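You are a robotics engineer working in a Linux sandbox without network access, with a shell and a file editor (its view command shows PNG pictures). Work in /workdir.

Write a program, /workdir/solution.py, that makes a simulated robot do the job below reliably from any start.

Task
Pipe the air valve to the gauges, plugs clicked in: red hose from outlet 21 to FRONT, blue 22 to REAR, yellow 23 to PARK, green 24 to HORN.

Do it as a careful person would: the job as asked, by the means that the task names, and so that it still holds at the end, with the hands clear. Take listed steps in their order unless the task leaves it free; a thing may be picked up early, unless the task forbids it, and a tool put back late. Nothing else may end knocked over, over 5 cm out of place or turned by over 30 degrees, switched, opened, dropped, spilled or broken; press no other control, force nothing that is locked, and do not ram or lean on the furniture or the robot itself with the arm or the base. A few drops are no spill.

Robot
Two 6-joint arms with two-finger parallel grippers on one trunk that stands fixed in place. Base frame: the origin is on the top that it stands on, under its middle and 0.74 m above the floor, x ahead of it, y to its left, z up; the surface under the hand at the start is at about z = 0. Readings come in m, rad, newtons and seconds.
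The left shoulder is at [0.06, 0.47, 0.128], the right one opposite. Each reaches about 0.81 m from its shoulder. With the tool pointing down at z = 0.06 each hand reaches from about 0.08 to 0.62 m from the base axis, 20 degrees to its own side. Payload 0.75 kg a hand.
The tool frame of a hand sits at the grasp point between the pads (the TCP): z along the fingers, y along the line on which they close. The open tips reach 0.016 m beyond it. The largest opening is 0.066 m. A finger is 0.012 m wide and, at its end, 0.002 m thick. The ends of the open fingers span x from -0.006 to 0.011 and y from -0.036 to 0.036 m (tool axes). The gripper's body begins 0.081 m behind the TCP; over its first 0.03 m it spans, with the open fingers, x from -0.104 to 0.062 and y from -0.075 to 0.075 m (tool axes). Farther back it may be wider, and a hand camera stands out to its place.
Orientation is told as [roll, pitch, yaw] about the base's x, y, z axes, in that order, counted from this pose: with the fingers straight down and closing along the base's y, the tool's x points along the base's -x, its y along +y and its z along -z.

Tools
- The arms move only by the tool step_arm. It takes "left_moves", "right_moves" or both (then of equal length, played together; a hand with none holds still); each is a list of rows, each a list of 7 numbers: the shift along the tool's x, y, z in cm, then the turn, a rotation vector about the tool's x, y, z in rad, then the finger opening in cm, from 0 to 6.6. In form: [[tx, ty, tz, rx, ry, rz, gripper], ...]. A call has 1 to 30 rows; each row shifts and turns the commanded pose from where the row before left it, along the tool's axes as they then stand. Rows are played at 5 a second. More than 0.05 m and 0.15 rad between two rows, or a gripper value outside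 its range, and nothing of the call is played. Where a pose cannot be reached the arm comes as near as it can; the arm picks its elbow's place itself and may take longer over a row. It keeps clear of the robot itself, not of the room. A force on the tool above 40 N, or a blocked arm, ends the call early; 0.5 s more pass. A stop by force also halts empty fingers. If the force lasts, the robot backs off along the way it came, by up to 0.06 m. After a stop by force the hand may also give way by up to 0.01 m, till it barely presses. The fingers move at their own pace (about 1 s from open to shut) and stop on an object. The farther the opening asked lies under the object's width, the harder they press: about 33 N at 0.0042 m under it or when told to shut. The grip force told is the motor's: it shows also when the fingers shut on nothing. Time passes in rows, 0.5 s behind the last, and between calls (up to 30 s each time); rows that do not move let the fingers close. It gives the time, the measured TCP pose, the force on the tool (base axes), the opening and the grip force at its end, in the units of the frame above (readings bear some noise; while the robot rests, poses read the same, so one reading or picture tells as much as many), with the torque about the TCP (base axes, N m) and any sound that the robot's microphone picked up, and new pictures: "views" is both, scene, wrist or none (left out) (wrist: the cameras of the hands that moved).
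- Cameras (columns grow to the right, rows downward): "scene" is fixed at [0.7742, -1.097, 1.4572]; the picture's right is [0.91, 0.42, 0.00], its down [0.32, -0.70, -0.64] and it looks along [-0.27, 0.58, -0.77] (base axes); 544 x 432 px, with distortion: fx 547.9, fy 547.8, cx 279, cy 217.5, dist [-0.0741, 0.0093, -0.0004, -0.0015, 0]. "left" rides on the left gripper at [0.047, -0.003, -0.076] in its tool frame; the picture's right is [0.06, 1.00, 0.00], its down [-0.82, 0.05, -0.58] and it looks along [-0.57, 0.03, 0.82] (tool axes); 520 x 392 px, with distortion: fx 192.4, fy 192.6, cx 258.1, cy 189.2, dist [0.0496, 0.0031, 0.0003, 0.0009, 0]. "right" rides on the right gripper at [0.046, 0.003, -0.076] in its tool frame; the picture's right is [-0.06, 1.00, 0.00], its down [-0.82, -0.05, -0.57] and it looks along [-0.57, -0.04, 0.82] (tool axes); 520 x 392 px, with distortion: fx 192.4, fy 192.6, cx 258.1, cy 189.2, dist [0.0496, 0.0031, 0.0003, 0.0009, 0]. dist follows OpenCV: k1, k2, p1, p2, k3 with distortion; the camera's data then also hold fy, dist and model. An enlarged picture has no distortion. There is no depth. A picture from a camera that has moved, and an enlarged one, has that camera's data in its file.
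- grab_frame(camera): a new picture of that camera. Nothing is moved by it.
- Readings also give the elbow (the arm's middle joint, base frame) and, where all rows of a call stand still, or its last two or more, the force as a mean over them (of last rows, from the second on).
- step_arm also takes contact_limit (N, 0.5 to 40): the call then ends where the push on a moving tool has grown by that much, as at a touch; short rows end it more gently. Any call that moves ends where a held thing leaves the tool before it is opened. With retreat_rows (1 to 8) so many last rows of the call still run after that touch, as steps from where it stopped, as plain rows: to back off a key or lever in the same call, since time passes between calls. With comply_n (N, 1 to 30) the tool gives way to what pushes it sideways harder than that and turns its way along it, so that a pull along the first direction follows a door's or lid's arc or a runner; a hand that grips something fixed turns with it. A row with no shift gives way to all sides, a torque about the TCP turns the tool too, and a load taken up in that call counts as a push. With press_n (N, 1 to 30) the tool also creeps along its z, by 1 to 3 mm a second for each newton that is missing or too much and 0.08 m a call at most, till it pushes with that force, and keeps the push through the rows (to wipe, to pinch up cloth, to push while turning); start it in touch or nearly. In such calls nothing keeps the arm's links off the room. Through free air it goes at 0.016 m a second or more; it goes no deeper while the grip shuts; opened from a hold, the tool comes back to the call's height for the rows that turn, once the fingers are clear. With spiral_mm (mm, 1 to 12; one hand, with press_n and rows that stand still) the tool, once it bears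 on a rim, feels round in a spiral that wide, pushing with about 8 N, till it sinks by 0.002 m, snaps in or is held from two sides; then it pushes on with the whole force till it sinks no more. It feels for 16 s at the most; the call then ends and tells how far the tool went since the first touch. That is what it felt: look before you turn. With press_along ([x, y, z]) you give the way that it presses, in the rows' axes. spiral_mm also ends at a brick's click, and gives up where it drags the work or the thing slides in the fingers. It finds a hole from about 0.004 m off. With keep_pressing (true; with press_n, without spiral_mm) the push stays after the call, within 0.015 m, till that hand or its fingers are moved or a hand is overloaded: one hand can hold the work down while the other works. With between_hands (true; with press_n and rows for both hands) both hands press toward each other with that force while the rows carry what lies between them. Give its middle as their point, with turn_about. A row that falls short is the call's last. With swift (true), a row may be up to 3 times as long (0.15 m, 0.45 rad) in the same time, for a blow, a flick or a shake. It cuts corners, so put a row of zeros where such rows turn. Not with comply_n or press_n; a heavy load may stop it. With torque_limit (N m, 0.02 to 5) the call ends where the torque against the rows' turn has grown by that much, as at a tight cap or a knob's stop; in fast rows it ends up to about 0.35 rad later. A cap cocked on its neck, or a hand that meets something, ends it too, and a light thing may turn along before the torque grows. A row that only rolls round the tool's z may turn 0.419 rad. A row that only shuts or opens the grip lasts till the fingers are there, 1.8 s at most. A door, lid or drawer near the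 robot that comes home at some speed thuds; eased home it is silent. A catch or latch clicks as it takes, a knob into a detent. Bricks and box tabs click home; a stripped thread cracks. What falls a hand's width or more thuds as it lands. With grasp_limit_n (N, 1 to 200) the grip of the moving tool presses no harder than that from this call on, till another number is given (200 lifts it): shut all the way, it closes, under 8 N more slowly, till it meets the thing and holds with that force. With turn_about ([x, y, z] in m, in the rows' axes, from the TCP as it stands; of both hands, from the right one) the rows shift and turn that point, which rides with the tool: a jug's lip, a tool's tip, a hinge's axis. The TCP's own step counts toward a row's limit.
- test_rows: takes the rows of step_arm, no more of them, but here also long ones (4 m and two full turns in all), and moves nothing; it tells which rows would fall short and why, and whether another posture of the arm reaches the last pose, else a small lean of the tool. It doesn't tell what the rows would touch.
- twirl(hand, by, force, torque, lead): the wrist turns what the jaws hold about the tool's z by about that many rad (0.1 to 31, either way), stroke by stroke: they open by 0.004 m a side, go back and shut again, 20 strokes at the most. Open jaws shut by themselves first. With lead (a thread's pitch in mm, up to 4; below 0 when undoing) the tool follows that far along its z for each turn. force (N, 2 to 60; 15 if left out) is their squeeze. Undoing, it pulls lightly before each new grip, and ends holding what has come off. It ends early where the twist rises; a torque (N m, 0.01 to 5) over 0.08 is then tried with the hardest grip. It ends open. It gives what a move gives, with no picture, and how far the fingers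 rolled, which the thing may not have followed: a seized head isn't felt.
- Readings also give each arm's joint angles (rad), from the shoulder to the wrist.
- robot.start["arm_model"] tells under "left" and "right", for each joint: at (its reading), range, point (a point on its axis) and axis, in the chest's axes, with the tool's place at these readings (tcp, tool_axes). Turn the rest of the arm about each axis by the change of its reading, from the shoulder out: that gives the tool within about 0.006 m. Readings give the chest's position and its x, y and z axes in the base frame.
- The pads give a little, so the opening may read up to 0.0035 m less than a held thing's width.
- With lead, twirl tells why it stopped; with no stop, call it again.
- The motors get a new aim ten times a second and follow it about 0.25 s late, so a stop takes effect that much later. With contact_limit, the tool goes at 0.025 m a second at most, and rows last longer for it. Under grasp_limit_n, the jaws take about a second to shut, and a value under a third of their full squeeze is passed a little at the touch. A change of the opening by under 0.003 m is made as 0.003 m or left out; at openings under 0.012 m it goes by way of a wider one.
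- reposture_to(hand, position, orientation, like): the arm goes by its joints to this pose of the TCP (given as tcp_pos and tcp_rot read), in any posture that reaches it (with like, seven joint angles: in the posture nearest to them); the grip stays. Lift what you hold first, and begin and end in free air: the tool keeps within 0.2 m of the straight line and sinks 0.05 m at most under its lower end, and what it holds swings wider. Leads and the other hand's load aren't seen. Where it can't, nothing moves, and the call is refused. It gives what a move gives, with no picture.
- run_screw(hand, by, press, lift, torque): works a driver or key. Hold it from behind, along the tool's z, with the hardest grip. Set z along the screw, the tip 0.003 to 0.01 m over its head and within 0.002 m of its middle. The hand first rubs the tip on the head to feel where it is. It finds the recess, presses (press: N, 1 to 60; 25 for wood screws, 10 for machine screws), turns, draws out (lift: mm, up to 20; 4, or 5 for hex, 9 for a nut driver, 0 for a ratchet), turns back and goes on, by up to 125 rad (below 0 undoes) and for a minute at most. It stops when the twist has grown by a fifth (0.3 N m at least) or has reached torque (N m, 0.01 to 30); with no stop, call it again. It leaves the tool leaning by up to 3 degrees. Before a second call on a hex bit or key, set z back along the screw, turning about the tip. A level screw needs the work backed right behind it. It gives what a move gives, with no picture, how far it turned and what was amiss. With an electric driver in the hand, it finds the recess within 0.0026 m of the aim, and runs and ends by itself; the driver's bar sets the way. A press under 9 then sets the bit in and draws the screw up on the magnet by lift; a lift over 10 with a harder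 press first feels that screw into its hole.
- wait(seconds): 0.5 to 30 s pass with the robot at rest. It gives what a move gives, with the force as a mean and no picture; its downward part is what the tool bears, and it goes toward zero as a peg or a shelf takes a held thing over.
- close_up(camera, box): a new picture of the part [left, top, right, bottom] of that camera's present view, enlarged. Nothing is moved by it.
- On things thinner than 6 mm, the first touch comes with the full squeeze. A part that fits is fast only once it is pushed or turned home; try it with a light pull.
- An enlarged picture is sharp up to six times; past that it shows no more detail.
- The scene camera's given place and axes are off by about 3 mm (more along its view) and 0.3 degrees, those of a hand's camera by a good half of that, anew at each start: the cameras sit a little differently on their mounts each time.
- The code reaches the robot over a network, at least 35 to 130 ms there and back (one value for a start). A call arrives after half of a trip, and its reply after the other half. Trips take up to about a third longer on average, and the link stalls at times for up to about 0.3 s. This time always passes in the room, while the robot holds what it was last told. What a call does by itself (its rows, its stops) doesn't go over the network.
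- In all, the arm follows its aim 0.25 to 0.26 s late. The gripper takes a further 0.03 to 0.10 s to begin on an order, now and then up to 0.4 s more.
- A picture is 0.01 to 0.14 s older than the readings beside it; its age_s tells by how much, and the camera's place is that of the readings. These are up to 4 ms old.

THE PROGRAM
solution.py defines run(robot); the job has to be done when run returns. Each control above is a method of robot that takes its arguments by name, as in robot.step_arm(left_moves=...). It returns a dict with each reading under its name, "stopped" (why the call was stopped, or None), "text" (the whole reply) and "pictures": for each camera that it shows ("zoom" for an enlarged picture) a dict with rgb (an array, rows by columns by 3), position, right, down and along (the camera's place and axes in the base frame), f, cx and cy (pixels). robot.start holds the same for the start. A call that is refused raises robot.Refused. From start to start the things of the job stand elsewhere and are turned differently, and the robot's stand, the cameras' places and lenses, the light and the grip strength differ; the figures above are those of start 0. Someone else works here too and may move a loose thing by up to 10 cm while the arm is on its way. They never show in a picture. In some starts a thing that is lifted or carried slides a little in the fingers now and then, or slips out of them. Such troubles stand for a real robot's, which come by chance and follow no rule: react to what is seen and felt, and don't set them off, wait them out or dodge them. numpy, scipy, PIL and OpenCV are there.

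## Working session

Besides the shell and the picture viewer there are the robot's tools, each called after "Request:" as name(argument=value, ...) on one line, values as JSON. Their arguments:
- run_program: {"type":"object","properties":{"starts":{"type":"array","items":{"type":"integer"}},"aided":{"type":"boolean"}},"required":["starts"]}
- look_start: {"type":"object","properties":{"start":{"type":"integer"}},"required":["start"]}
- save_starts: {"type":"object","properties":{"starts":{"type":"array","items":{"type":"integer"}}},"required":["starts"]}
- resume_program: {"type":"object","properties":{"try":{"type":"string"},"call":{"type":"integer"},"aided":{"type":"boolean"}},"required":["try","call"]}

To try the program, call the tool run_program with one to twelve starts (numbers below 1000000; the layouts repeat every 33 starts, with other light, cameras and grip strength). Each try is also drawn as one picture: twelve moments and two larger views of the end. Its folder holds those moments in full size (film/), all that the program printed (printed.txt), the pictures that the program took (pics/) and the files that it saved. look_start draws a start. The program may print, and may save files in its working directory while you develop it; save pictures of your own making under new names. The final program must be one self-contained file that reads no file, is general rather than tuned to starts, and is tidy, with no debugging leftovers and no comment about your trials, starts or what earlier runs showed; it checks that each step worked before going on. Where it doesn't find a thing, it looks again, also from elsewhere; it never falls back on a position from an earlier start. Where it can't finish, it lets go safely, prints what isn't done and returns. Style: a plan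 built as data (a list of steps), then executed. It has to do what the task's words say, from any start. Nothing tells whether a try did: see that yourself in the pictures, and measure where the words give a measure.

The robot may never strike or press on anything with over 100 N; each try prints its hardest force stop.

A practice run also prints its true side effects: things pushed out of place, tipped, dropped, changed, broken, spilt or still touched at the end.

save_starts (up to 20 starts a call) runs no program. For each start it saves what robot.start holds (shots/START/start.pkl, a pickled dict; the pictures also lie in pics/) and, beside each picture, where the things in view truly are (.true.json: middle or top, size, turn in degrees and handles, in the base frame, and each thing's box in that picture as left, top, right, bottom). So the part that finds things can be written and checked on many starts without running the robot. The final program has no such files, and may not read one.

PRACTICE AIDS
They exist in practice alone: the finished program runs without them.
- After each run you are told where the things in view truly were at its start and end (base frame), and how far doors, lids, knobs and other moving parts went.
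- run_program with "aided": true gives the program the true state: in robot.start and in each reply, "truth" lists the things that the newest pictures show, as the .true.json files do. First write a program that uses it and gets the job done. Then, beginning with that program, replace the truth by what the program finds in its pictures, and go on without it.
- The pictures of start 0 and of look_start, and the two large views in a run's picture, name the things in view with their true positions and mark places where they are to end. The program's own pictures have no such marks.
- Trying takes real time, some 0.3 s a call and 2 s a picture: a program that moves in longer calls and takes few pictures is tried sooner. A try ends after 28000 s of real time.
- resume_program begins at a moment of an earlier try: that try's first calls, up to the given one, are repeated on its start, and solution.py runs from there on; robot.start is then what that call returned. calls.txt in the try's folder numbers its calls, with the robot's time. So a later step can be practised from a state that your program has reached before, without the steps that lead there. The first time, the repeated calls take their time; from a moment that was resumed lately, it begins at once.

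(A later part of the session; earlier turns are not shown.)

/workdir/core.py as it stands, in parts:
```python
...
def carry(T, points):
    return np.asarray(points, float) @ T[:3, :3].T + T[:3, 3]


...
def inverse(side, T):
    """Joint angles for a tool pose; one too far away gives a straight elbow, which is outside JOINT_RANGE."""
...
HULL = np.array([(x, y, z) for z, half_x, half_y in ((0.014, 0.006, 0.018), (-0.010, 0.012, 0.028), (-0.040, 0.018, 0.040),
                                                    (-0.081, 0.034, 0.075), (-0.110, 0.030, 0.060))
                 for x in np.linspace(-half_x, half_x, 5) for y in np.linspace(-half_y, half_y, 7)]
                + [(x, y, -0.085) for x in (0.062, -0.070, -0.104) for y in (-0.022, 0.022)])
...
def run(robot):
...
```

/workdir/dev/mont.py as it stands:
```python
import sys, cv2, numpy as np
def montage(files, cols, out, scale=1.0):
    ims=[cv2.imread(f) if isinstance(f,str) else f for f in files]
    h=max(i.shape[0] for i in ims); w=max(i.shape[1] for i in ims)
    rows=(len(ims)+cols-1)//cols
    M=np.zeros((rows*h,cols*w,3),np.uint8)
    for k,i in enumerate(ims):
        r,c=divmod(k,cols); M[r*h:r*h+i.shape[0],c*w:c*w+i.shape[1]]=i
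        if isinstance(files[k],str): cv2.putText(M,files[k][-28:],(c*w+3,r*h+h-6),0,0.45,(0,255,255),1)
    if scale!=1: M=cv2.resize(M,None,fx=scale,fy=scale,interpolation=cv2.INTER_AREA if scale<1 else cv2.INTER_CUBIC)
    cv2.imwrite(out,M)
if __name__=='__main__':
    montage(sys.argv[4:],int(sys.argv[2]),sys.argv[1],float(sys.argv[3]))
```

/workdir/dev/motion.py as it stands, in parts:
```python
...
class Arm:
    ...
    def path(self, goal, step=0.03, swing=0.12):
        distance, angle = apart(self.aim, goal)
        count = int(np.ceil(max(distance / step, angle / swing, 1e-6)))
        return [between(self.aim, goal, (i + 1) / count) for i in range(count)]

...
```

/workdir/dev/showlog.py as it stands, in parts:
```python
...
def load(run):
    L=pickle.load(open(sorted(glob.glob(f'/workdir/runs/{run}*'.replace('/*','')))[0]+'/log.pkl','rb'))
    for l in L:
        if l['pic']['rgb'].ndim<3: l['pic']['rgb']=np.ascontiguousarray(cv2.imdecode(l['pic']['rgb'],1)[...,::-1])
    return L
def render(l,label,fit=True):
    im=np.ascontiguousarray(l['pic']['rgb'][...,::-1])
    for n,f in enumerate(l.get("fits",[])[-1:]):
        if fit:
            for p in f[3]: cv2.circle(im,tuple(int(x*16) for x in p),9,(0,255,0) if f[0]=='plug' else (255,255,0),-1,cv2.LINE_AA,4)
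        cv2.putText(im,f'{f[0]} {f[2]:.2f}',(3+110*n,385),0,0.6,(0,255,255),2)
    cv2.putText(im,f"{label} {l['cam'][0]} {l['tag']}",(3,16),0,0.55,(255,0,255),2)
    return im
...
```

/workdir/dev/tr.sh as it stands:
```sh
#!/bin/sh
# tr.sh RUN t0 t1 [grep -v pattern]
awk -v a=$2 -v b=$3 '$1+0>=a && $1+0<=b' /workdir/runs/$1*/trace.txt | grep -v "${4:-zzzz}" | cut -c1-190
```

View /workdir/view/a.png

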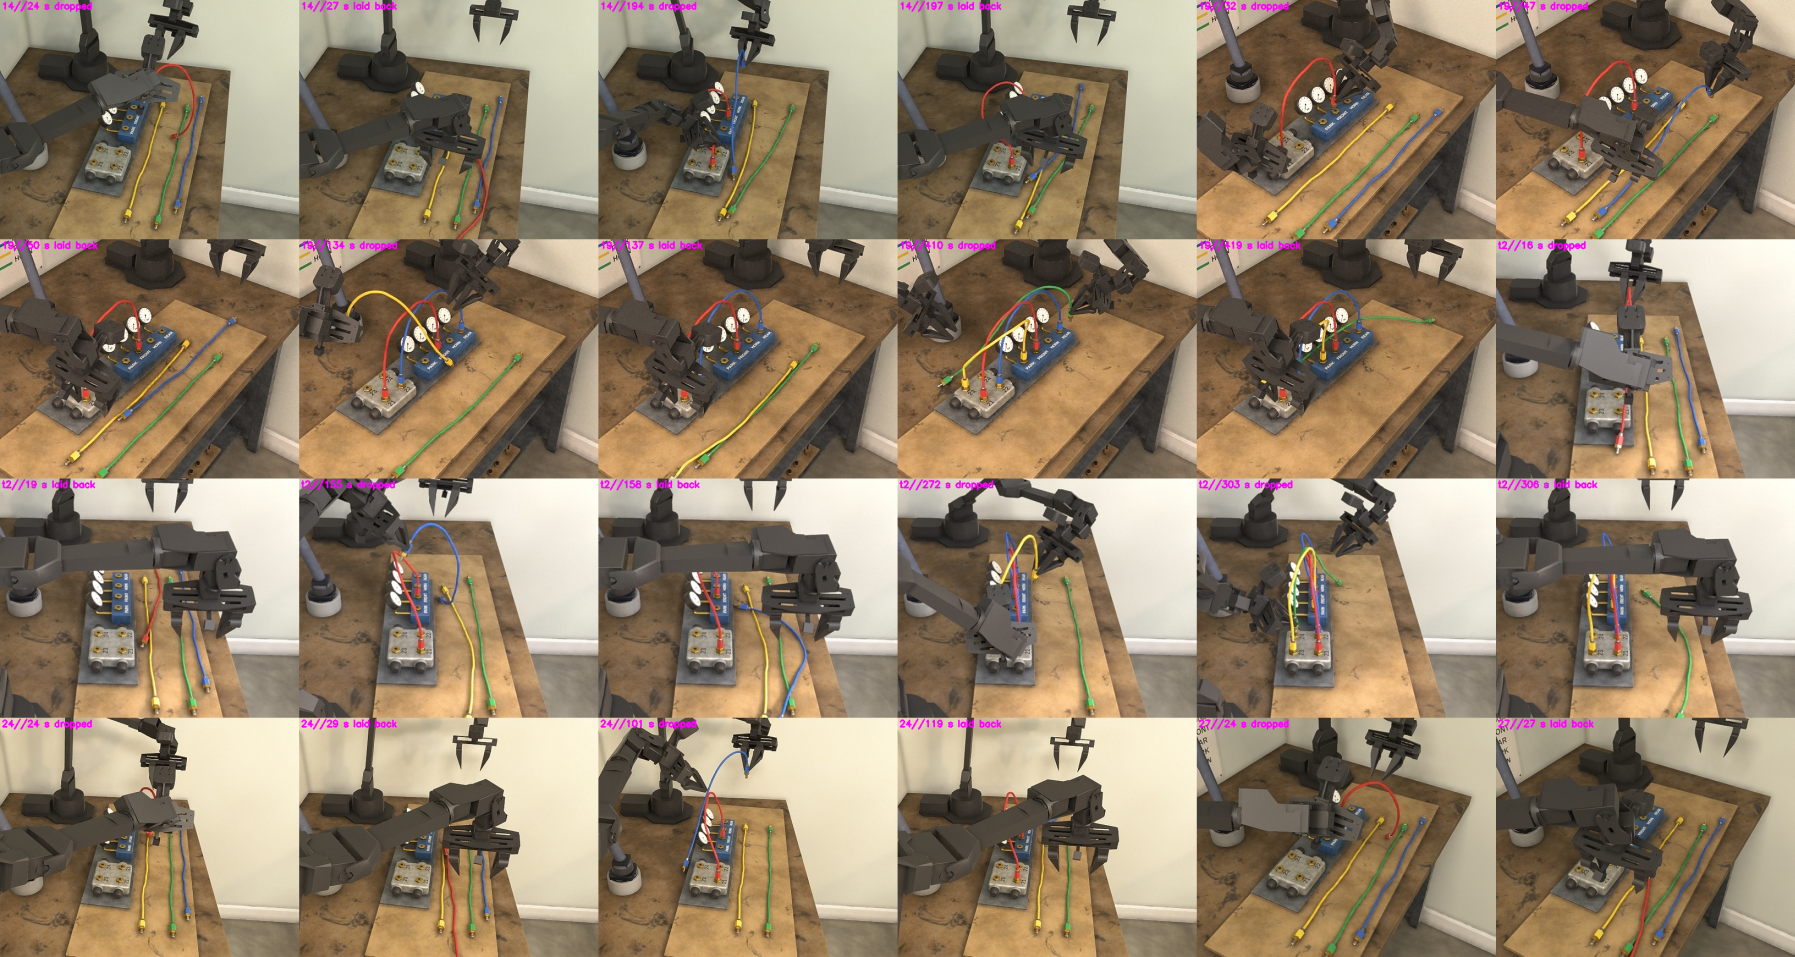

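```bash
cd /workdir && cat > dev/st.sh <<'E'
#!/bin/sh
# st.sh RUN t0 t1 : steps, found plugs, troubles only
awk -v a=$2 -v b=$3 '$1+0>=a && $1+0<=b' /workdir/runs/$1/trace.txt | grep "STEP \(take\|shift\|lay_out\|bring\)\|found\|TROUBLE\|thud" | sed -E "s/array//g; s/[()]//g; s/([0-9]{2})\.[0-9]?/\1/g; s/ +/ /g; s/(\.[0-9]{2})[0-9]+/\1/g; s/ call [0-9]+//" | cut -c1-150
E
chmod +x dev/st.sh; echo s7; dev/st.sh 036_start7 279 720; echo s2;  dev/st.sh 036_start2 97 400; echo s27; dev/st.sh 036_start27 122 270
```

```text
s7
297 found {'21': [ 78 , -413, -39], [-0.6, 0.8, 0.2], 'FRONT': [ 64, 90, -31], [-0.8, 0.6, -0.1]}
297 STEP take red 21 0.26
302 TROUBLE the red plug is no longer where it was
330 found {'21': [ 103, -118, 93 ], [-0.6, 0.7, 0.2], 'FRONT': [ 64, 90 , -31], [-0.8, 0.6, -0.1]}
330 STEP take red 21 0.26
335 TROUBLE the red plug is no longer where it was
362 found {'21': [ 85, -418, -40], [-0.6, 0.7, 0.2], 'FRONT': [ 64, 90, -31], [-0.8, 0.6, -0.1]}
362 STEP take red 21 0.26
367 TROUBLE the red plug is no longer where it was
394 found {'21': [ 106, -173, 69], [-0.7, 0.7, 0.2], 'FRONT': [ 64, 90, -31], [-0.8, 0.6, -0.1]}
394 STEP take red 21 0.26
399 TROUBLE the red plug is no longer where it was
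425 found {'21': [ 54, -169, 61], [-0.6, 0.8, -0.1], 'FRONT': [ 64, 90, -31], [-0.8, 0.6, -0.1]}
425 STEP take red 21 0.26
430 TROUBLE the red plug is no longer where it was
462 found {'21': [ 144, -369, -31], [-0.3, -0.9, -0.3], 'FRONT': [ 64, 90, -31], [-0.8, 0.6, -0.1]}
462 STEP take red 21 0.26
478 STEP shift right
496 found {'21': [ 164, -341, -33], [-0.4, -0.9, -0.3], 'FRONT': [ 95, 132 , -60], [-0.8, 0.6, -0.1]}
496 STEP take red 21 0.26
507 STEP shift right
525 found {'21': [ 172, -339, -33], [-0.3, -0.9, -0.3], 'FRONT': [ 96, 136 , -55], [-0.8, 0.6, -0.1]}
525 STEP take red 21 0.26
537 STEP shift right
554 found {'21': [ 182, -337, -34 ], [-0.3, -0.9, -0.3], 'FRONT': [ 95, 134, -59], [-0.8, 0.6, -0.1]}
554 STEP take red 21 0.26
566 STEP shift right
584 found {'21': [ 189, -334, -35], [-0.3, -0.9, -0.3], 'FRONT': [ 95, 133, -60], [-0.8, 0.6, -0.1]}
584 STEP take red 21 0.26
595 STEP shift right
612 found {'21': [ 201, -321, -32], [-0.7, -0.7, -0. ], 'FRONT': [ 97, 146, -57], [-0.8, 0.7, -0.1]}
612 TROUBLE a red plug is out of reach
624 found {'21': [ 191, -315, -32], [-0.8, -0.6, -0. ], 'FRONT': [ 97, 147, -56], [-0.8, 0.7, -0.1]}
624 STEP take red 21
641 STEP take red FRONT
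645 TROUBLE the left hand cannot grip the plug where it lies
661 found {'21': [ 190, -314, -32], [-0.8, -0.6, 0. ], 'FRONT': [ 97, 146, -57], [-0.8, 0.7, -0.1]}
661 STEP take red 21 0.26
674 STEP shift right
693 found {'21': [ 192, -339, -30], [-0.6, -0.8, -0. ], 'FRONT': [ 93 , 170, -55], [-0.4, 0.9, 0. ]}
693 STEP take red FRONT 0.26
709 STEP shift left
s2
117 found {'21': [ 80, -107, -41], [-0.3, -1. , 0. ], 'FRONT': [146, 435, -45], [-0. , 1. , -0.3]}
117 STEP take red FRONT 0.26
133 STEP shift left
153 found {'21': [ 72, -186, -39], [-0.4, -0.9, -0. ], 'FRONT': [161, 339, -37], [-0. , 1. , -0.2]}
153 STEP take red FRONT 0.26
164 STEP lay_out left red
204 found {'21': [ 74, -113, -39], [-0.2, -1. , 0. ], 'FRONT': [147, 432, -46], [ 0.1, 0.9, -0.3]}
204 STEP take red FRONT 0.26
216 STEP shift left
236 found {'21': [ 72, -195, -39], [ 0., -1., 0.], 'FRONT': [169, 338, -35], [ 0.3, 0.9, -0.2]}
236 STEP take red FRONT 0.26
252 STEP lay_out left red
293 found {'21': [ 84, -115, -40], [-0.1, -1. , 0. ], 'FRONT': [144, 431, -45], [-0.1, 0.9, -0.3]}
293 STEP take red FRONT 0.26
309 STEP shift left
330 found {'21': [ 79, -191, -40], [ 0.1, -1. , 0. ], 'FRONT': [163, 339, -32], [ 0. , 1. , -0.1]}
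330 TROUBLE a red plug is out of reach
343 found {'21': [ 79, -191, -39], [ 0.1, -1. , 0. ], 'FRONT': [163, 339, -32], [ 0. , 1. , -0.1]}
343 STEP take red FRONT 0.26
359 STEP lay_out left red
s27
138 found {'21': [ 152, -554, -47], [ 0.2, -1. , -0.2], 'FRONT': [122, -48, -48], [-0.4, 0.9, -0. ]}
138 STEP take red FRONT 0.0
159 STEP shift left
178 found {'21': [ 217, -290, -36], [ 0.6, -0.8, -0. ], 'FRONT': [146, 242, -39], [0.1, 1. , 0. ]}
178 STEP take red 21
181 TROUBLE the red plug is no longer where it was
194 found {'21': [ 238, -278, -36], [ 0.8, -0.6, -0. ], 'FRONT': [145, 242, -39], [0.1, 1. , 0. ]}
194 STEP take red 21 0.26
210 STEP shift right
241 found {'21': [ 220, -370, -41], [ 0.5, -0.9, 0.1], 'FRONT': [168, 145, -50], [-0.4, 0.9, -0. ]}
241 STEP take red 21
261 TROUBLE the right hand missed the red plug
```

```bash
cd /workdir && cat > dev/pi.py <<'E'
# pi.py cols scale RUN:t0:t1[:filter] ... -> montage of pictures in time ranges
import sys; sys.path.insert(0,'/workdir/dev')
from showlog import *
ims=[]
for a in sys.argv[3:]:
    run,t0,t1,*f=a.split(':');L=load(run+'/')
    for i,l in enumerate(L):
        if float(t0)<=l['t']<=float(t1) and (not f or eval(f[0])):
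            if l['fits']: l['fits']=[max(l['fits'],key=lambda f:f[2])] if l['tag'].startswith('find') else l['fits']
            ims.append(render(l,f"{run.split('start')[1]}/{i} {l['t']:.0f}s"))
print(len(ims));montage(ims[:40],int(sys.argv[1]),'/workdir/view/a.png',float(sys.argv[2]))
E
python dev/pi.py 6 0.55 036_start7:279:303 036_start7:479:497 036_start27:160:182 036_start2:134:153
```

```text
24
```

View /workdir/view/a.png

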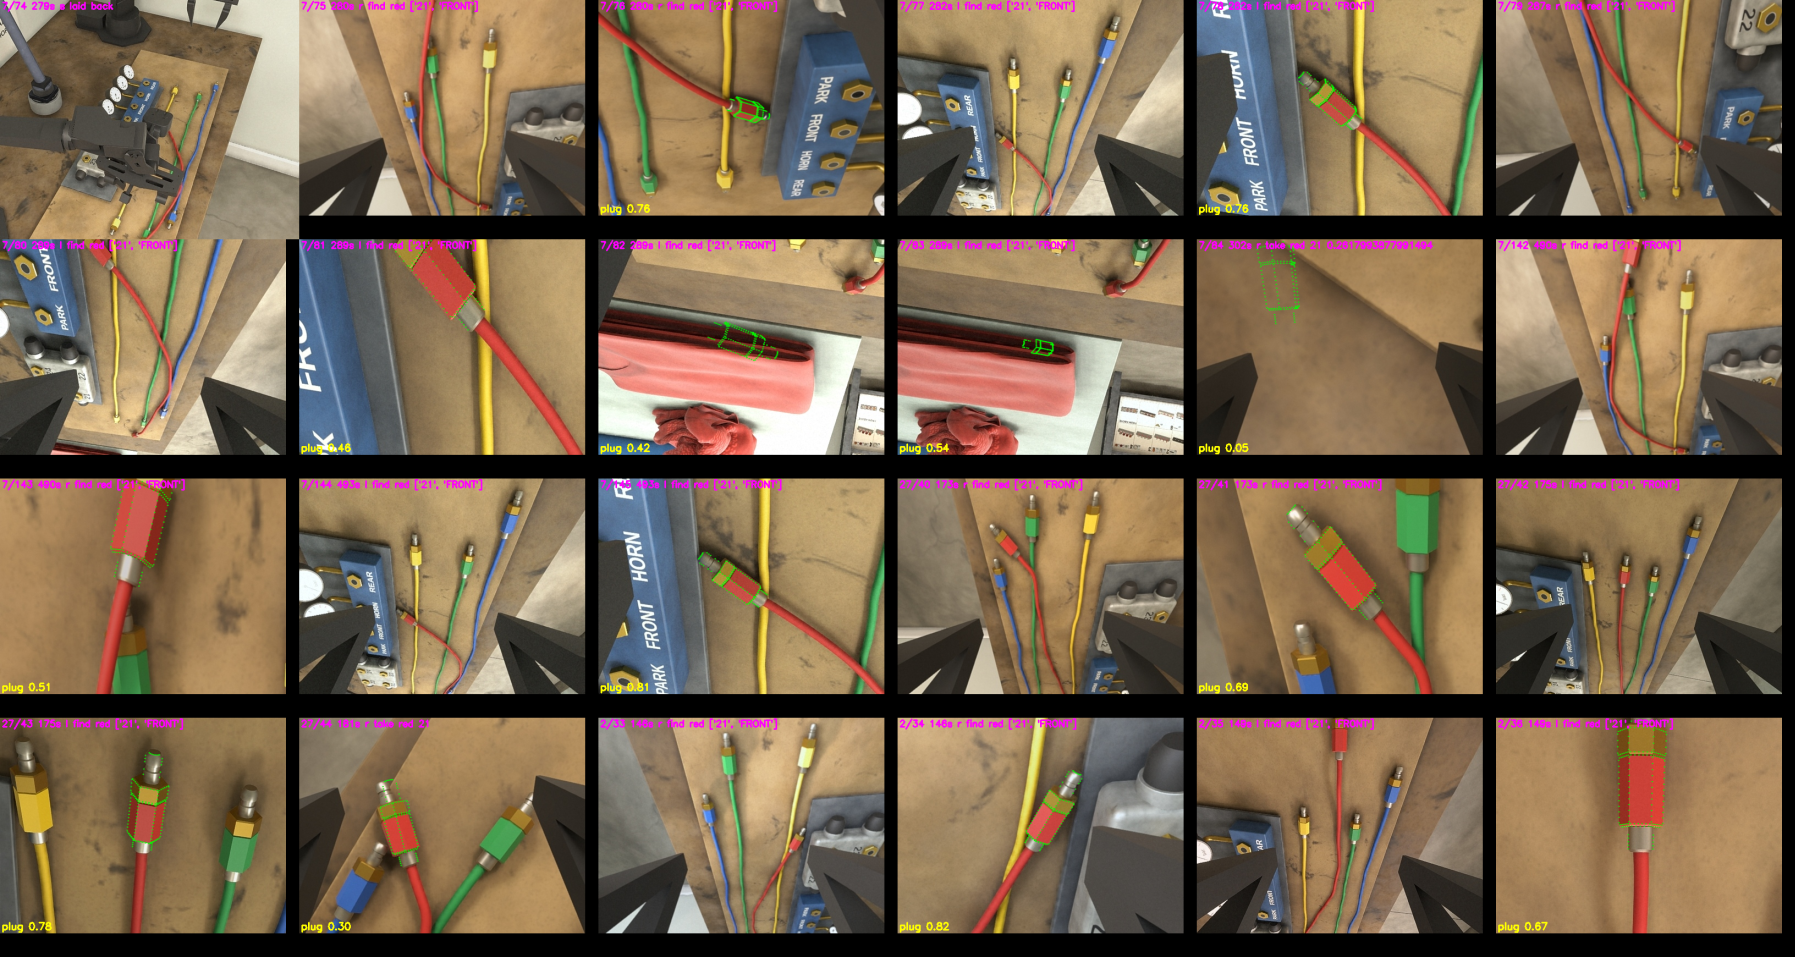

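```bash
cd /workdir && dev/tr.sh 036_start7/ 88 110 "plug q\|moved" | grep -v "rig q" | head -24; cat > /tmp/t.py <<'E'
import sys; sys.path.insert(0,'/workdir/dev')
from h1 import *
import re
for s in (24,27,14):
    S=pickle.load(open(f'/workdir/runs/036_start{s}/state.pkl','rb'))
    for l in open(f'/workdir/runs/036_start{s}/trace.txt'):
        m=re.search(r'call (\d+) stopped in row.*blocked',l)
        if m:
            T=S[int(m[1])+1]['arms']['left']['aim'];print(s,T[:3,3],'max y',carry(T,HULL)[:,1].max().round(3),inverse('left',T));break
E
python /tmp/t.py; python dev/pi.py 4 0.7 036_start7:95:109
```

```text
24 [0.47 0.56 0.24] max y 0.646 [ 0.33  0.25  1.23 -0.22  1.75  1.98]
27 [0.39 0.57 0.23] max y 0.649 [ 0.41 -0.    1.58 -0.22  1.64  1.9 ]
14 [0.43 0.57 0.24] max y 0.651 [ 0.37  0.14  1.38 -0.21  1.73  2.02]
5awk: fatal: cannot open file `/workdir/runs/036_start7/*/trace.txt' for reading: No such file or directory
```

View /workdir/view/a.png

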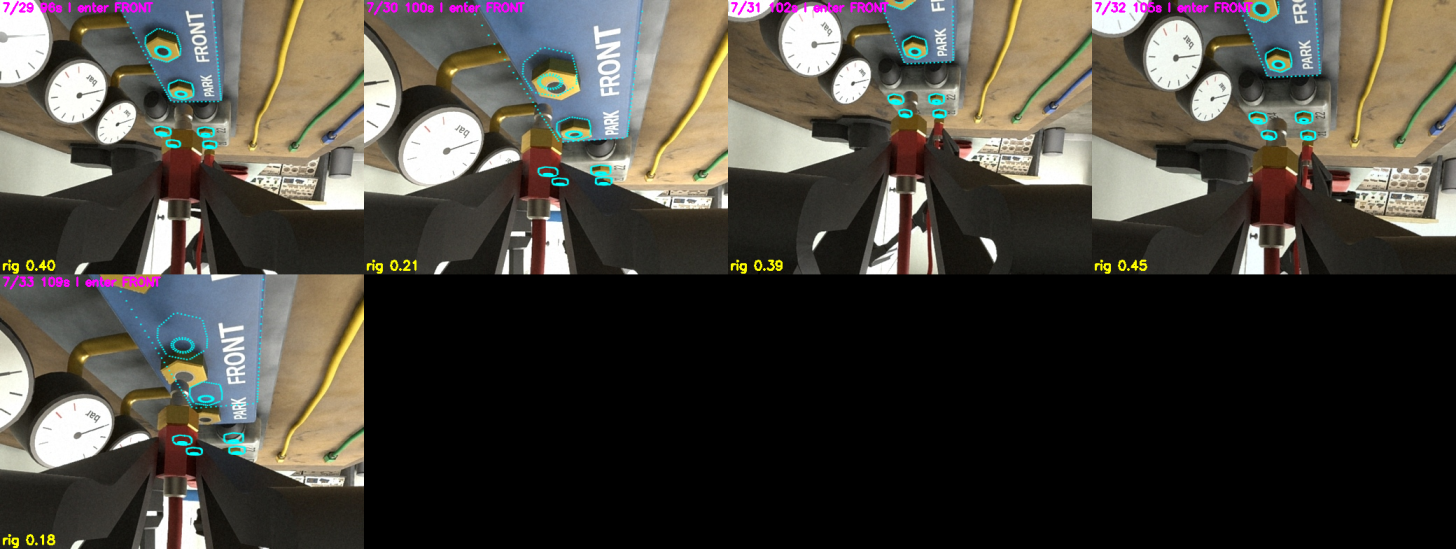

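```bash
cd /workdir && cat build.sh && wc -l src/*.py && cat src/1_head.py && cat src/2_vision.py
```

```text
#!/bin/sh
cd /workdir; cat src/1_head.py src/2_vision.py src/3_arms.py src/4_job.py > core.py
if [ "$1" = final ]; then cp core.py solution.py; else cat core.py dev/harness.py $1 > solution.py; fi
python -c "import ast;ast.parse(open('/workdir/solution.py').read())"
  107 src/1_head.py
  265 src/2_vision.py
  124 src/3_arms.py
  550 src/4_job.py
 1046 total
"""Pipes the air valve to the gauges.

Each hose is taken by its two plugs, one in each hand, bent into an arch and clicked in, the valve end first.
The hand cameras find plugs and ports by fitting their edges; the plan is a list of steps, rebuilt after any mishap.
"""
from collections import namedtuple
from itertools import product

import cv2
import numpy as np
from scipy.spatial.transform import Rotation

MM, DEG = 0.001, np.pi / 180
UP = np.array([0.0, 0.0, 1.0])

HOSES = {"red": ("21", "FRONT"), "blue": ("22", "REAR"), "yellow": ("23", "PARK"), "green": ("24", "HORN")}

# The rig's frame lies level with the ports' mouths: x toward the hoses, y from the valve to the gauges.
# Each port has the hand that serves it and the side it comes from, clear of the plugs seated before.
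Port = namedtuple("Port", "x y side heading")
PORTS = {
    "21": Port(0.034, -0.152, "right", -85 * DEG), "FRONT": Port(0.024, 0.073, "left", 70 * DEG),
    "22": Port(0.034, -0.092, "right", -155 * DEG), "REAR": Port(0.024, 0.183, "left", 80 * DEG),
    "23": Port(-0.026, -0.152, "right", -75 * DEG), "PARK": Port(0.024, 0.018, "left", 24 * DEG),
    "24": Port(-0.026, -0.092, "right", -155 * DEG), "HORN": Port(0.024, 0.128, "left", 24 * DEG),
}
RIG_HEIGHT, LYING_HEIGHT = 0.059, 0.0195  # of the ports' mouths, and of a plug's axis on the board
MANIFOLD = np.array([[0.0075, -0.0095], [0.0573, -0.0095], [0.0573, 0.210], [0.0075, 0.210]])
BLOCKS = [  # x from, x to, y from, y to, top: the plate, the valve, the manifold and the gauges
    (-0.070, 0.070, -0.225, 0.225, -0.041), (-0.046, 0.061, -0.200, -0.040, 0.0),
    (0.007, 0.058, -0.010, 0.210, 0.0), (-0.070, -0.012, -0.010, 0.210, 0.045)]

# The plug's frame: z along the nose, from the front of the collar; x through two corners of the hexagon.
PLUG_TIP, PLUG_MIDDLE, PLUG_TAIL = (np.array([0.0, 0.0, z * MM]) for z in (13.3, -17.0, -35.0))
PLUG_RADIUS, HOSE_LENGTH = 8.4 * MM, 0.46
GRIP_LEAN = 38 * DEG


class Trouble(Exception):
    """A step did not work."""


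# ---------------------------------------------------------------- geometry

inv = np.linalg.inv


def unit(v):
    return v / np.linalg.norm(v, axis=-1, keepdims=True)


def turn(vector):
    return Rotation.from_rotvec(vector).as_matrix()


def turn_of(axes):
    return Rotation.from_matrix(axes).as_rotvec()


def about_y(angle):
    return turn([0, angle, 0])


def about_z(angle):
    return turn([0, 0, angle])


def spins(x=(0,), y=(0,), z=(0,)):
    """All rotation vectors made of these angles, given in degrees."""
    return np.array(list(product(x, y, z))) * DEG


def pose(position=(0, 0, 0), axes=np.eye(3)):
    T = np.eye(4)
    T[:3, :3], T[:3, 3] = axes, position
    return T


def carry(T, points):
    return np.asarray(points, float) @ T[:3, :3].T + T[:3, 3]


def placed(axes, point, at):
    """The pose with these axes whose `point` lies `at` the given place."""
    return pose(at - axes @ point, axes)


def apart(A, B):
    return np.linalg.norm(A[:3, 3] - B[:3, 3]), np.linalg.norm(turn_of(A[:3, :3].T @ B[:3, :3]))


def axes_along(axis, up=UP):
    """Axes with z along `axis` and y toward `up`."""
    x = unit(np.cross(up, axis) + 1e-9)
    return np.column_stack([x, np.cross(axis, x), axis])


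def bearing(vector):
    return np.arctan2(vector[1], vector[0])


def mouth(name):
    return np.array([PORTS[name].x, PORTS[name].y, 0.0])


def middle_of(side):
    return np.mean([mouth(name) for name, port in PORTS.items() if port.side == side], axis=0)


# ---------------------------------------------------------------- edge models: rows of a point and its direction

def line(a, b, step=1.0 * MM, trim=0.6 * MM):
    length = np.linalg.norm(b - a)
    along = np.linspace(trim, length - trim, max(2, int(length / step)))[:, None]
    return np.hstack([a + along * (b - a) / length, np.tile((b - a) / length, (len(along), 1))])


def circle(radius, z, angles):
    c, s, o = np.cos(angles), np.sin(angles), np.zeros(len(angles))
    return np.column_stack([radius * c, radius * s, o + z, -s, c, o])


def hexagon(radius, z, phase=0.0):
    return circle(radius, z, phase + np.arange(6) * np.pi / 3)[:, :3]


def facing(corners, eye):
    middle = (corners + np.roll(corners, -1, 0)) / 2
    return np.sum(unit(middle * [1, 1, 0]) * unit(eye - middle), axis=1)


def flanks(radius, z0, z1, eye):
    view, half = bearing(eye), np.arccos(min(1.0, radius / np.hypot(*eye[:2])))
    sides = circle(radius, 0, np.array([view - half, view + half]))[:, :3]
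    return [line(side + z0 * UP, side + z1 * UP, trim=0.3 * MM) for side in sides]


def plug_edges(eye):
    rims = [hexagon(r * MM, z * MM) for r, z in ((8.66, 0), (8.66, -6.3), (8.3, -7.1), (8.3, -26.3), (7.5, -27))]
    seen = facing(rims[0], eye) > 0.12
    edges = [circle(2.9 * MM, PLUG_TIP[2], bearing(eye) + np.linspace(-0.9, 0.9, 8))]
    for i in range(6):
        if seen[i] or seen[i - 1]:
            edges += [line(rims[k][i], rims[k + 1][i], 1.5 * MM) for k in (0, 2)]
        if seen[i]:
            edges += [line(rim[i], rim[(i + 1) % 6], 1.3 * MM) for rim in rims]
    for radius, z0, z1 in ((3.82, 2.5, 5.5), (3.82, 8.2, 11.5), (4.8, -34.0, -29.0)):
        edges += flanks(radius * MM, z0 * MM, z1 * MM, eye)
    return np.vstack(edges)


def port_edges(eye, empty=True):
    top, rim, foot = (hexagon(r * MM, z * MM, np.pi / 6) for r, z in ((10.65, 0), (11.45, -0.8), (11.45, -6)))
    side, rise = facing(rim, eye), unit(eye)[2]
    around = np.linspace(0, 2 * np.pi, 24, endpoint=False)
    edges = [circle(radius * MM, 0, around) for radius in (5.1, 4.2) if empty]
    for i in range(6):
        outline = foot if side[i] > 0 else rim if side[i] + 0.87 * rise > 0 else top
        if empty or side[i] > 0:
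            edges.append(line(outline[i], outline[(i + 1) % 6], 1.5 * MM, 1.0 * MM))
        if (side[i] > 0) != (side[i - 1] > 0) and rise < 0.8:
            edges.append(line(rim[i], foot[i]))
    return np.vstack(edges + [np.zeros((0, 6))])


def rig_edges(seated):
    top = np.c_[MANIFOLD, np.full(4, -6 * MM)]
    outline = [line(top[i - 1], top[i], 4 * MM, 3 * MM) for i in range(4)]
    return lambda eye: np.vstack(
        outline + [port_edges(eye - mouth(name), name not in seated) + [*mouth(name), 0, 0, 0] for name in PORTS])


# ---------------------------------------------------------------- pictures

ROLLS = (0, -15, 15, 30)


class View:
    """An enlarged, undistorted picture. Poses that go in and come out are in the base frame."""

    def __init__(self, picture):
        self.rgb = cv2.GaussianBlur(picture["rgb"].astype(np.float32), (0, 0), 0.8)
        self.f, self.centre = picture["f"], np.array([picture["cx"], picture["cy"]])
        self.size = np.array(self.rgb.shape[1::-1])
        self.camera = camera_pose(picture)
        r, g, b = cv2.split(self.rgb)
        grey = (r + g + b) / 3
        self.gain = 1 / (cv2.GaussianBlur(grey, (0, 0), 12) + 25)
        self.layers = cv2.merge([grey, r - g, (r + g) / 2 - b])

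    def project(self, points):
        return points[..., :2] / np.maximum(points[..., 2:], 1e-3) * self.f + self.centre

    def pixels(self, points):
        return self.project(carry(inv(self.camera), points))

    def inside(self, uv):
        return np.all((uv >= 2) & (uv < self.size - 3), axis=-1)

    @staticmethod
    def sample(image, uv):
        return cv2.remap(image, np.clip(uv, -9, 9999).astype(np.float32), None, cv2.INTER_LINEAR,
                         borderMode=cv2.BORDER_REPLICATE)

    def mask(self, colour):
        r, g, b = cv2.split(np.log(self.rgb + 12))
        red, blue = r - g, b - g
        masks = {"red": (red > 0.33) & (red + blue > 0.22), "green": (red < -0.25) & (blue < -0.05),
                 "blue": (blue > 0.1) & (blue - red > 0.36), "yellow": (blue + 1.5 * red < -0.4) & (red > -0.2)}
        return (masks[colour] & (self.rgb.max(2) > 30)).astype(np.uint8)

    def outline(self, model, T):
        """The model's edge points in view (camera frame), their pixels and the edges' normals in the picture."""
        T = inv(self.camera) @ T
        edges = model(inv(T)[:3, 3])
        points = carry(T, edges[:, :3])
        uv = self.project(points)
        along = self.project(points + 1e-4 * edges[:, 3:] @ T[:3, :3].T) - uv
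        keep = self.inside(uv) & (points[:, 2] > 0.02)
        return points[keep], uv[keep], unit(along[keep] + 1e-9) @ [[0, 1], [-1, 0]], len(edges)

    def edge_offsets(self, uv, normal, reach):
        """How far along each normal the nearest clear edge lies, and how clear it is."""
        steps = np.arange(-reach - 1.5, reach + 1.6, 0.5)
        across = uv[:, None] + steps[:, None] * normal[:, None]
        along = (normal @ [[0, 1], [-1, 0]])[:, None]
        profile = sum(self.sample(self.layers, across + k * along) for k in (-1.5, 0, 1.5)) / 3
        slope = np.linalg.norm(profile[:, 2:] - profile[:, :-2], axis=2) * self.sample(self.gain, uv[:, None])
        left, mid, right, steps = slope[:, :-2], slope[:, 1:-1], slope[:, 2:], steps[2:-2]
        merit = np.where((mid >= left) & (mid > right), np.sqrt(mid) * np.exp(-(steps / (reach + 1)) ** 2), 0)
        at = np.arange(len(uv)), merit.argmax(1)
        bend = np.maximum(2 * mid[at] - left[at] - right[at], 1e-6)
        offset = steps[at[1]] + 0.25 * np.clip((right[at] - left[at]) / bend, -1, 1)
        return offset, np.where(merit[at] > 0, np.clip(mid[at] / 0.04 - 0.25, 0, 1), 0)

    def refine(self, model, T, pivot, axes, slack):
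        """Pulls the model onto the picture's edges, within about `slack` of these axes. Gives pose and match."""
        to_camera = inv(self.camera)
        prior = np.r_[np.full(3, 1 / 0.02), np.full(3, 1 / slack)] ** 2
        for reach in (6, 5, 4, 3, 2, 2, 1.5, 1.5):
            points, uv, normal, _ = self.outline(model, T)
            if len(uv) < 20:
                return T, 0.0
            offset, strength = self.edge_offsets(uv, normal, reach)
            push = np.c_[normal, -np.sum(normal * points[:, :2], 1) / points[:, 2]] * self.f / points[:, 2:]
            lever = points - carry(to_camera @ T, pivot)
            J = np.hstack([push @ to_camera[:3, :3], np.cross(lever, push) @ to_camera[:3, :3]])
            drift, step = np.r_[0, 0, 0, turn_of(T[:3, :3] @ axes.T)], np.zeros(6)
            for scale in (reach, reach / 2, reach / 3):
                weight = strength / (1 + ((offset - J @ step) / scale) ** 2) ** 2 / 4
                step = np.linalg.solve(J.T @ (J * weight[:, None]) + np.diag(prior),
                                       J.T @ (weight * offset) - prior * drift)
            T = placed(turn(step[3:]) @ T[:3, :3], pivot, carry(T, pivot) + step[:3])
        return T, self.match(model, T)

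    def match(self, model, T):
        """The share of the model's edges that the picture shows."""
        _, uv, normal, total = self.outline(model, T)
        if len(uv) < 20:
            return 0.0
        offset, strength = self.edge_offsets(uv, normal, 2)
        return float(np.sum(strength * np.exp(-(offset / 1.2) ** 2)) / total)

    def edge_directions(self):
        gx, gy = (cv2.Sobel(self.layers, cv2.CV_32F, *d, scale=1 / 8) * self.gain[..., None] for d in ((1, 0), (0, 1)))
        xx, yy, xy = (gx * gx).sum(2), (gy * gy).sum(2), (gx * gy).sum(2)
        return cv2.GaussianBlur(cv2.merge([xx - yy, 2 * xy]) / (xx + yy + 0.03 ** 2)[..., None], (0, 0), 1.5)

    def locate(self, model, guess, pivot, reach, turns, depths, slack, colour=None):
        """The best fit within `reach` (m, across the view) of the guess, tried at several turns and distances.

        With a colour, the pivot has to lie on it.
        """
        eye, centre = self.camera[:3, 3], carry(guess, pivot)
        ray = carry(inv(self.camera), centre)
        span = int(np.clip(reach * self.f / max(ray[2], 0.02), 2, 200))
        field = cv2.copyMakeBorder(self.edge_directions(), *[span] * 4, cv2.BORDER_CONSTANT, value=0)
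        allowed = 1 if colour is None else cv2.getRectSubPix(self.mask(colour), [2 * span + 1] * 2, self.project(ray))
        starts = []
        for T in (placed(guess[:3, :3] @ turn(t), pivot, eye + d * (centre - eye)) for t in turns for d in depths):
            _, uv, normal, total = self.outline(model, T)
            if len(uv) < 20:
                continue
            xy = np.rint(uv).astype(int)
            low, high = xy.min(0), xy.max(0) + 1
            template = np.zeros((*(high - low)[::-1], 2), np.float32)
            np.add.at(template, tuple((xy - low).T[::-1]), np.c_[normal ** 2 @ [1, -1], 2 * normal.prod(1)])
            window = field[low[1]:high[1] + 2 * span, low[0]:high[0] + 2 * span]
            _, score, _, at = cv2.minMaxLoc(allowed * cv2.matchTemplate(window, template, cv2.TM_CCORR))
            shift = np.array([at[0] - span, at[1] - span, 0]) * ray[2] / self.f
            swing = turn(self.camera[:3, :3] @ np.cross(unit(ray), unit(ray + shift)))
            starts.append((score / total, placed(swing, eye, eye) @ T, T[:3, :3]))
        starts.sort(key=lambda start: -start[0])
        fits = [self.refine(model, T, pivot, axes, slack) for _, T, axes in starts[:6]]
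        return max(fits, key=lambda fit: fit[1], default=(guess, 0.0))

    def manifold(self):
        """How well the blue top of the manifold shows, and the rough pose of the rig that follows from it."""
        step, low = 2 * MM, np.array([-0.05, -0.6])
        x, y = np.meshgrid(*(start + step * np.arange(n) for start, n in zip(low, (350, 600))), indexing="ij")
        uv = self.pixels(np.dstack([x, y, np.full_like(x, RIG_HEIGHT - 0.012)]))
        blue = (self.sample(self.mask("blue"), uv) * self.inside(uv)).astype(np.float32)
        middle, grid = MANIFOLD.mean(0), np.moveaxis(np.mgrid[-75:76, -75:76], 0, 2) * step
        best = (0.0, None)
        for yaw in np.arange(-45, 46, 2) * DEG:
            beyond = np.max(np.abs(grid @ about_z(yaw)[:2, :2]) - (MANIFOLD[2] - middle), axis=2)
            template = np.where(beyond < 0, 1.0, np.where(beyond < 0.015, -0.5, 0.0)) / np.sum(beyond < 0)
            _, score, _, at = cv2.minMaxLoc(cv2.filter2D(blue, -1, template, borderType=cv2.BORDER_CONSTANT))
            if score > best[0]:
                best = score, placed(about_z(yaw), np.r_[middle, 0], np.r_[low + step * np.array(at[::-1]), RIG_HEIGHT])
        return best

    def lumps(self, colour):
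        """Places where that colour is as thick as a plug's body lying low over the table."""
        mask = cv2.morphologyEx(self.mask(colour), cv2.MORPH_CLOSE, np.ones((3, 3), np.uint8))
        thickness = cv2.distanceTransform(mask, cv2.DIST_L2, cv2.DIST_MASK_PRECISE)
        places = []
        for _ in range(40):
            _, radius, _, at = cv2.minMaxLoc(thickness)
            if radius < 2.5:
                break
            cv2.circle(thickness, at, int(2.5 * radius), 0, -1)
            ray = np.r_[(np.array(at) - self.centre) / self.f, 1]
            place = carry(self.camera, ray * self.f * PLUG_RADIUS / radius)
            eye = self.camera[:3, 3]
            share = (LYING_HEIGHT - eye[2]) / (place[2] - eye[2])
            if 0.65 < share < 2.0:
                places.append(eye + (place - eye) * (share if share < 1.15 else 1))
        return places

    def is_plug(self, plug, match, colour):
        end_on = abs(unit(plug[:3, 3] - self.camera[:3, 3]) @ plug[:3, 2]) > 0.85
        return match > 0.45 and not end_on and self.shows(plug, colour, -23, -11) > 0.5

    def plug_near(self, place, colour):
        """The plug of that colour at about this place, however it is turned; None if there is none."""
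        ray = unit(place - self.camera[:3, 3])
        seeds = [axes_along(about_z(heading) @ about_y(dip) @ [1, 0, 0], -ray) @ about_z(roll)
                 for heading in np.arange(0, 360, 10) * DEG for dip in (0, 35 * DEG) for roll in (-20 * DEG, 0, 20 * DEG)]
        rough, _ = self.locate(plug_edges, pose(place - PLUG_MIDDLE), PLUG_MIDDLE, 0.010,
                               [turn_of(seed) for seed in seeds], (1,), 0.3, colour)
        fits = [self.locate(plug_edges, rough @ placed(about_y(flip), PLUG_MIDDLE, PLUG_MIDDLE), PLUG_MIDDLE, 0.008,
                            spins((0, -12, 12), z=ROLLS), (0.92, 1, 1.08), 0.2, colour) for flip in (0, np.pi)]
        # The hose leaves the plug at its tail, never at its nose.
        fits = [(plug, match) for plug, match in fits if self.is_plug(plug, match, colour)
                and np.linalg.norm(carry(plug, PLUG_MIDDLE) - place) < 0.07
                and self.shows(plug, colour, -44, -37) >= self.shows(plug, colour, 10, 17)]
        return max(fits, key=lambda fit: fit[1])[0] if fits else None

    def blank_out(self, plug):
        """Leaves the plug's own edges out of later fits."""
        for radius, ends in ((9.5 * MM, (0.5 * MM, -0.04)), (5 * MM, (0, PLUG_TIP[2]))):
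            corners = np.vstack([circle(radius, z, np.arange(12) * np.pi / 6)[:, :3] for z in ends])
            cv2.fillConvexPoly(self.gain, cv2.convexHull(np.int32(self.pixels(carry(plug, corners)))), 0)

    def rig(self, seated, guess, pivot, reach):
        """The rig's pose as this view shows it. Only a wide search may turn it much."""
        model, errors = rig_edges(seated), (0, -3, 3, -6, 6)
        if reach > 0.015:
            guess, _ = self.locate(model, guess, pivot, reach, spins(z=errors), np.linspace(0.84, 1.16, 9), 0.1)
            guess, _ = self.locate(model, guess, pivot, 0.008, spins(errors, errors, errors[:3]), (1,), 0.1)
        return self.locate(model, guess, pivot, min(reach, 0.012), spins(), np.linspace(0.94, 1.06, 7), 0.005)[0]

    def shows(self, plug, colour, start, end):
        """The share of a stretch of the plug's axis, given in mm, that has this colour."""
        stretch = np.outer(np.linspace(start, end, 9) * MM, UP)
        return self.sample(self.mask(colour), self.pixels(carry(plug, stretch))[None]).mean()


def camera_pose(picture):
    axes = np.array([picture["right"], picture["down"], picture["along"]]).T
    return pose(picture["position"], Rotation.from_matrix(axes).as_matrix())
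```

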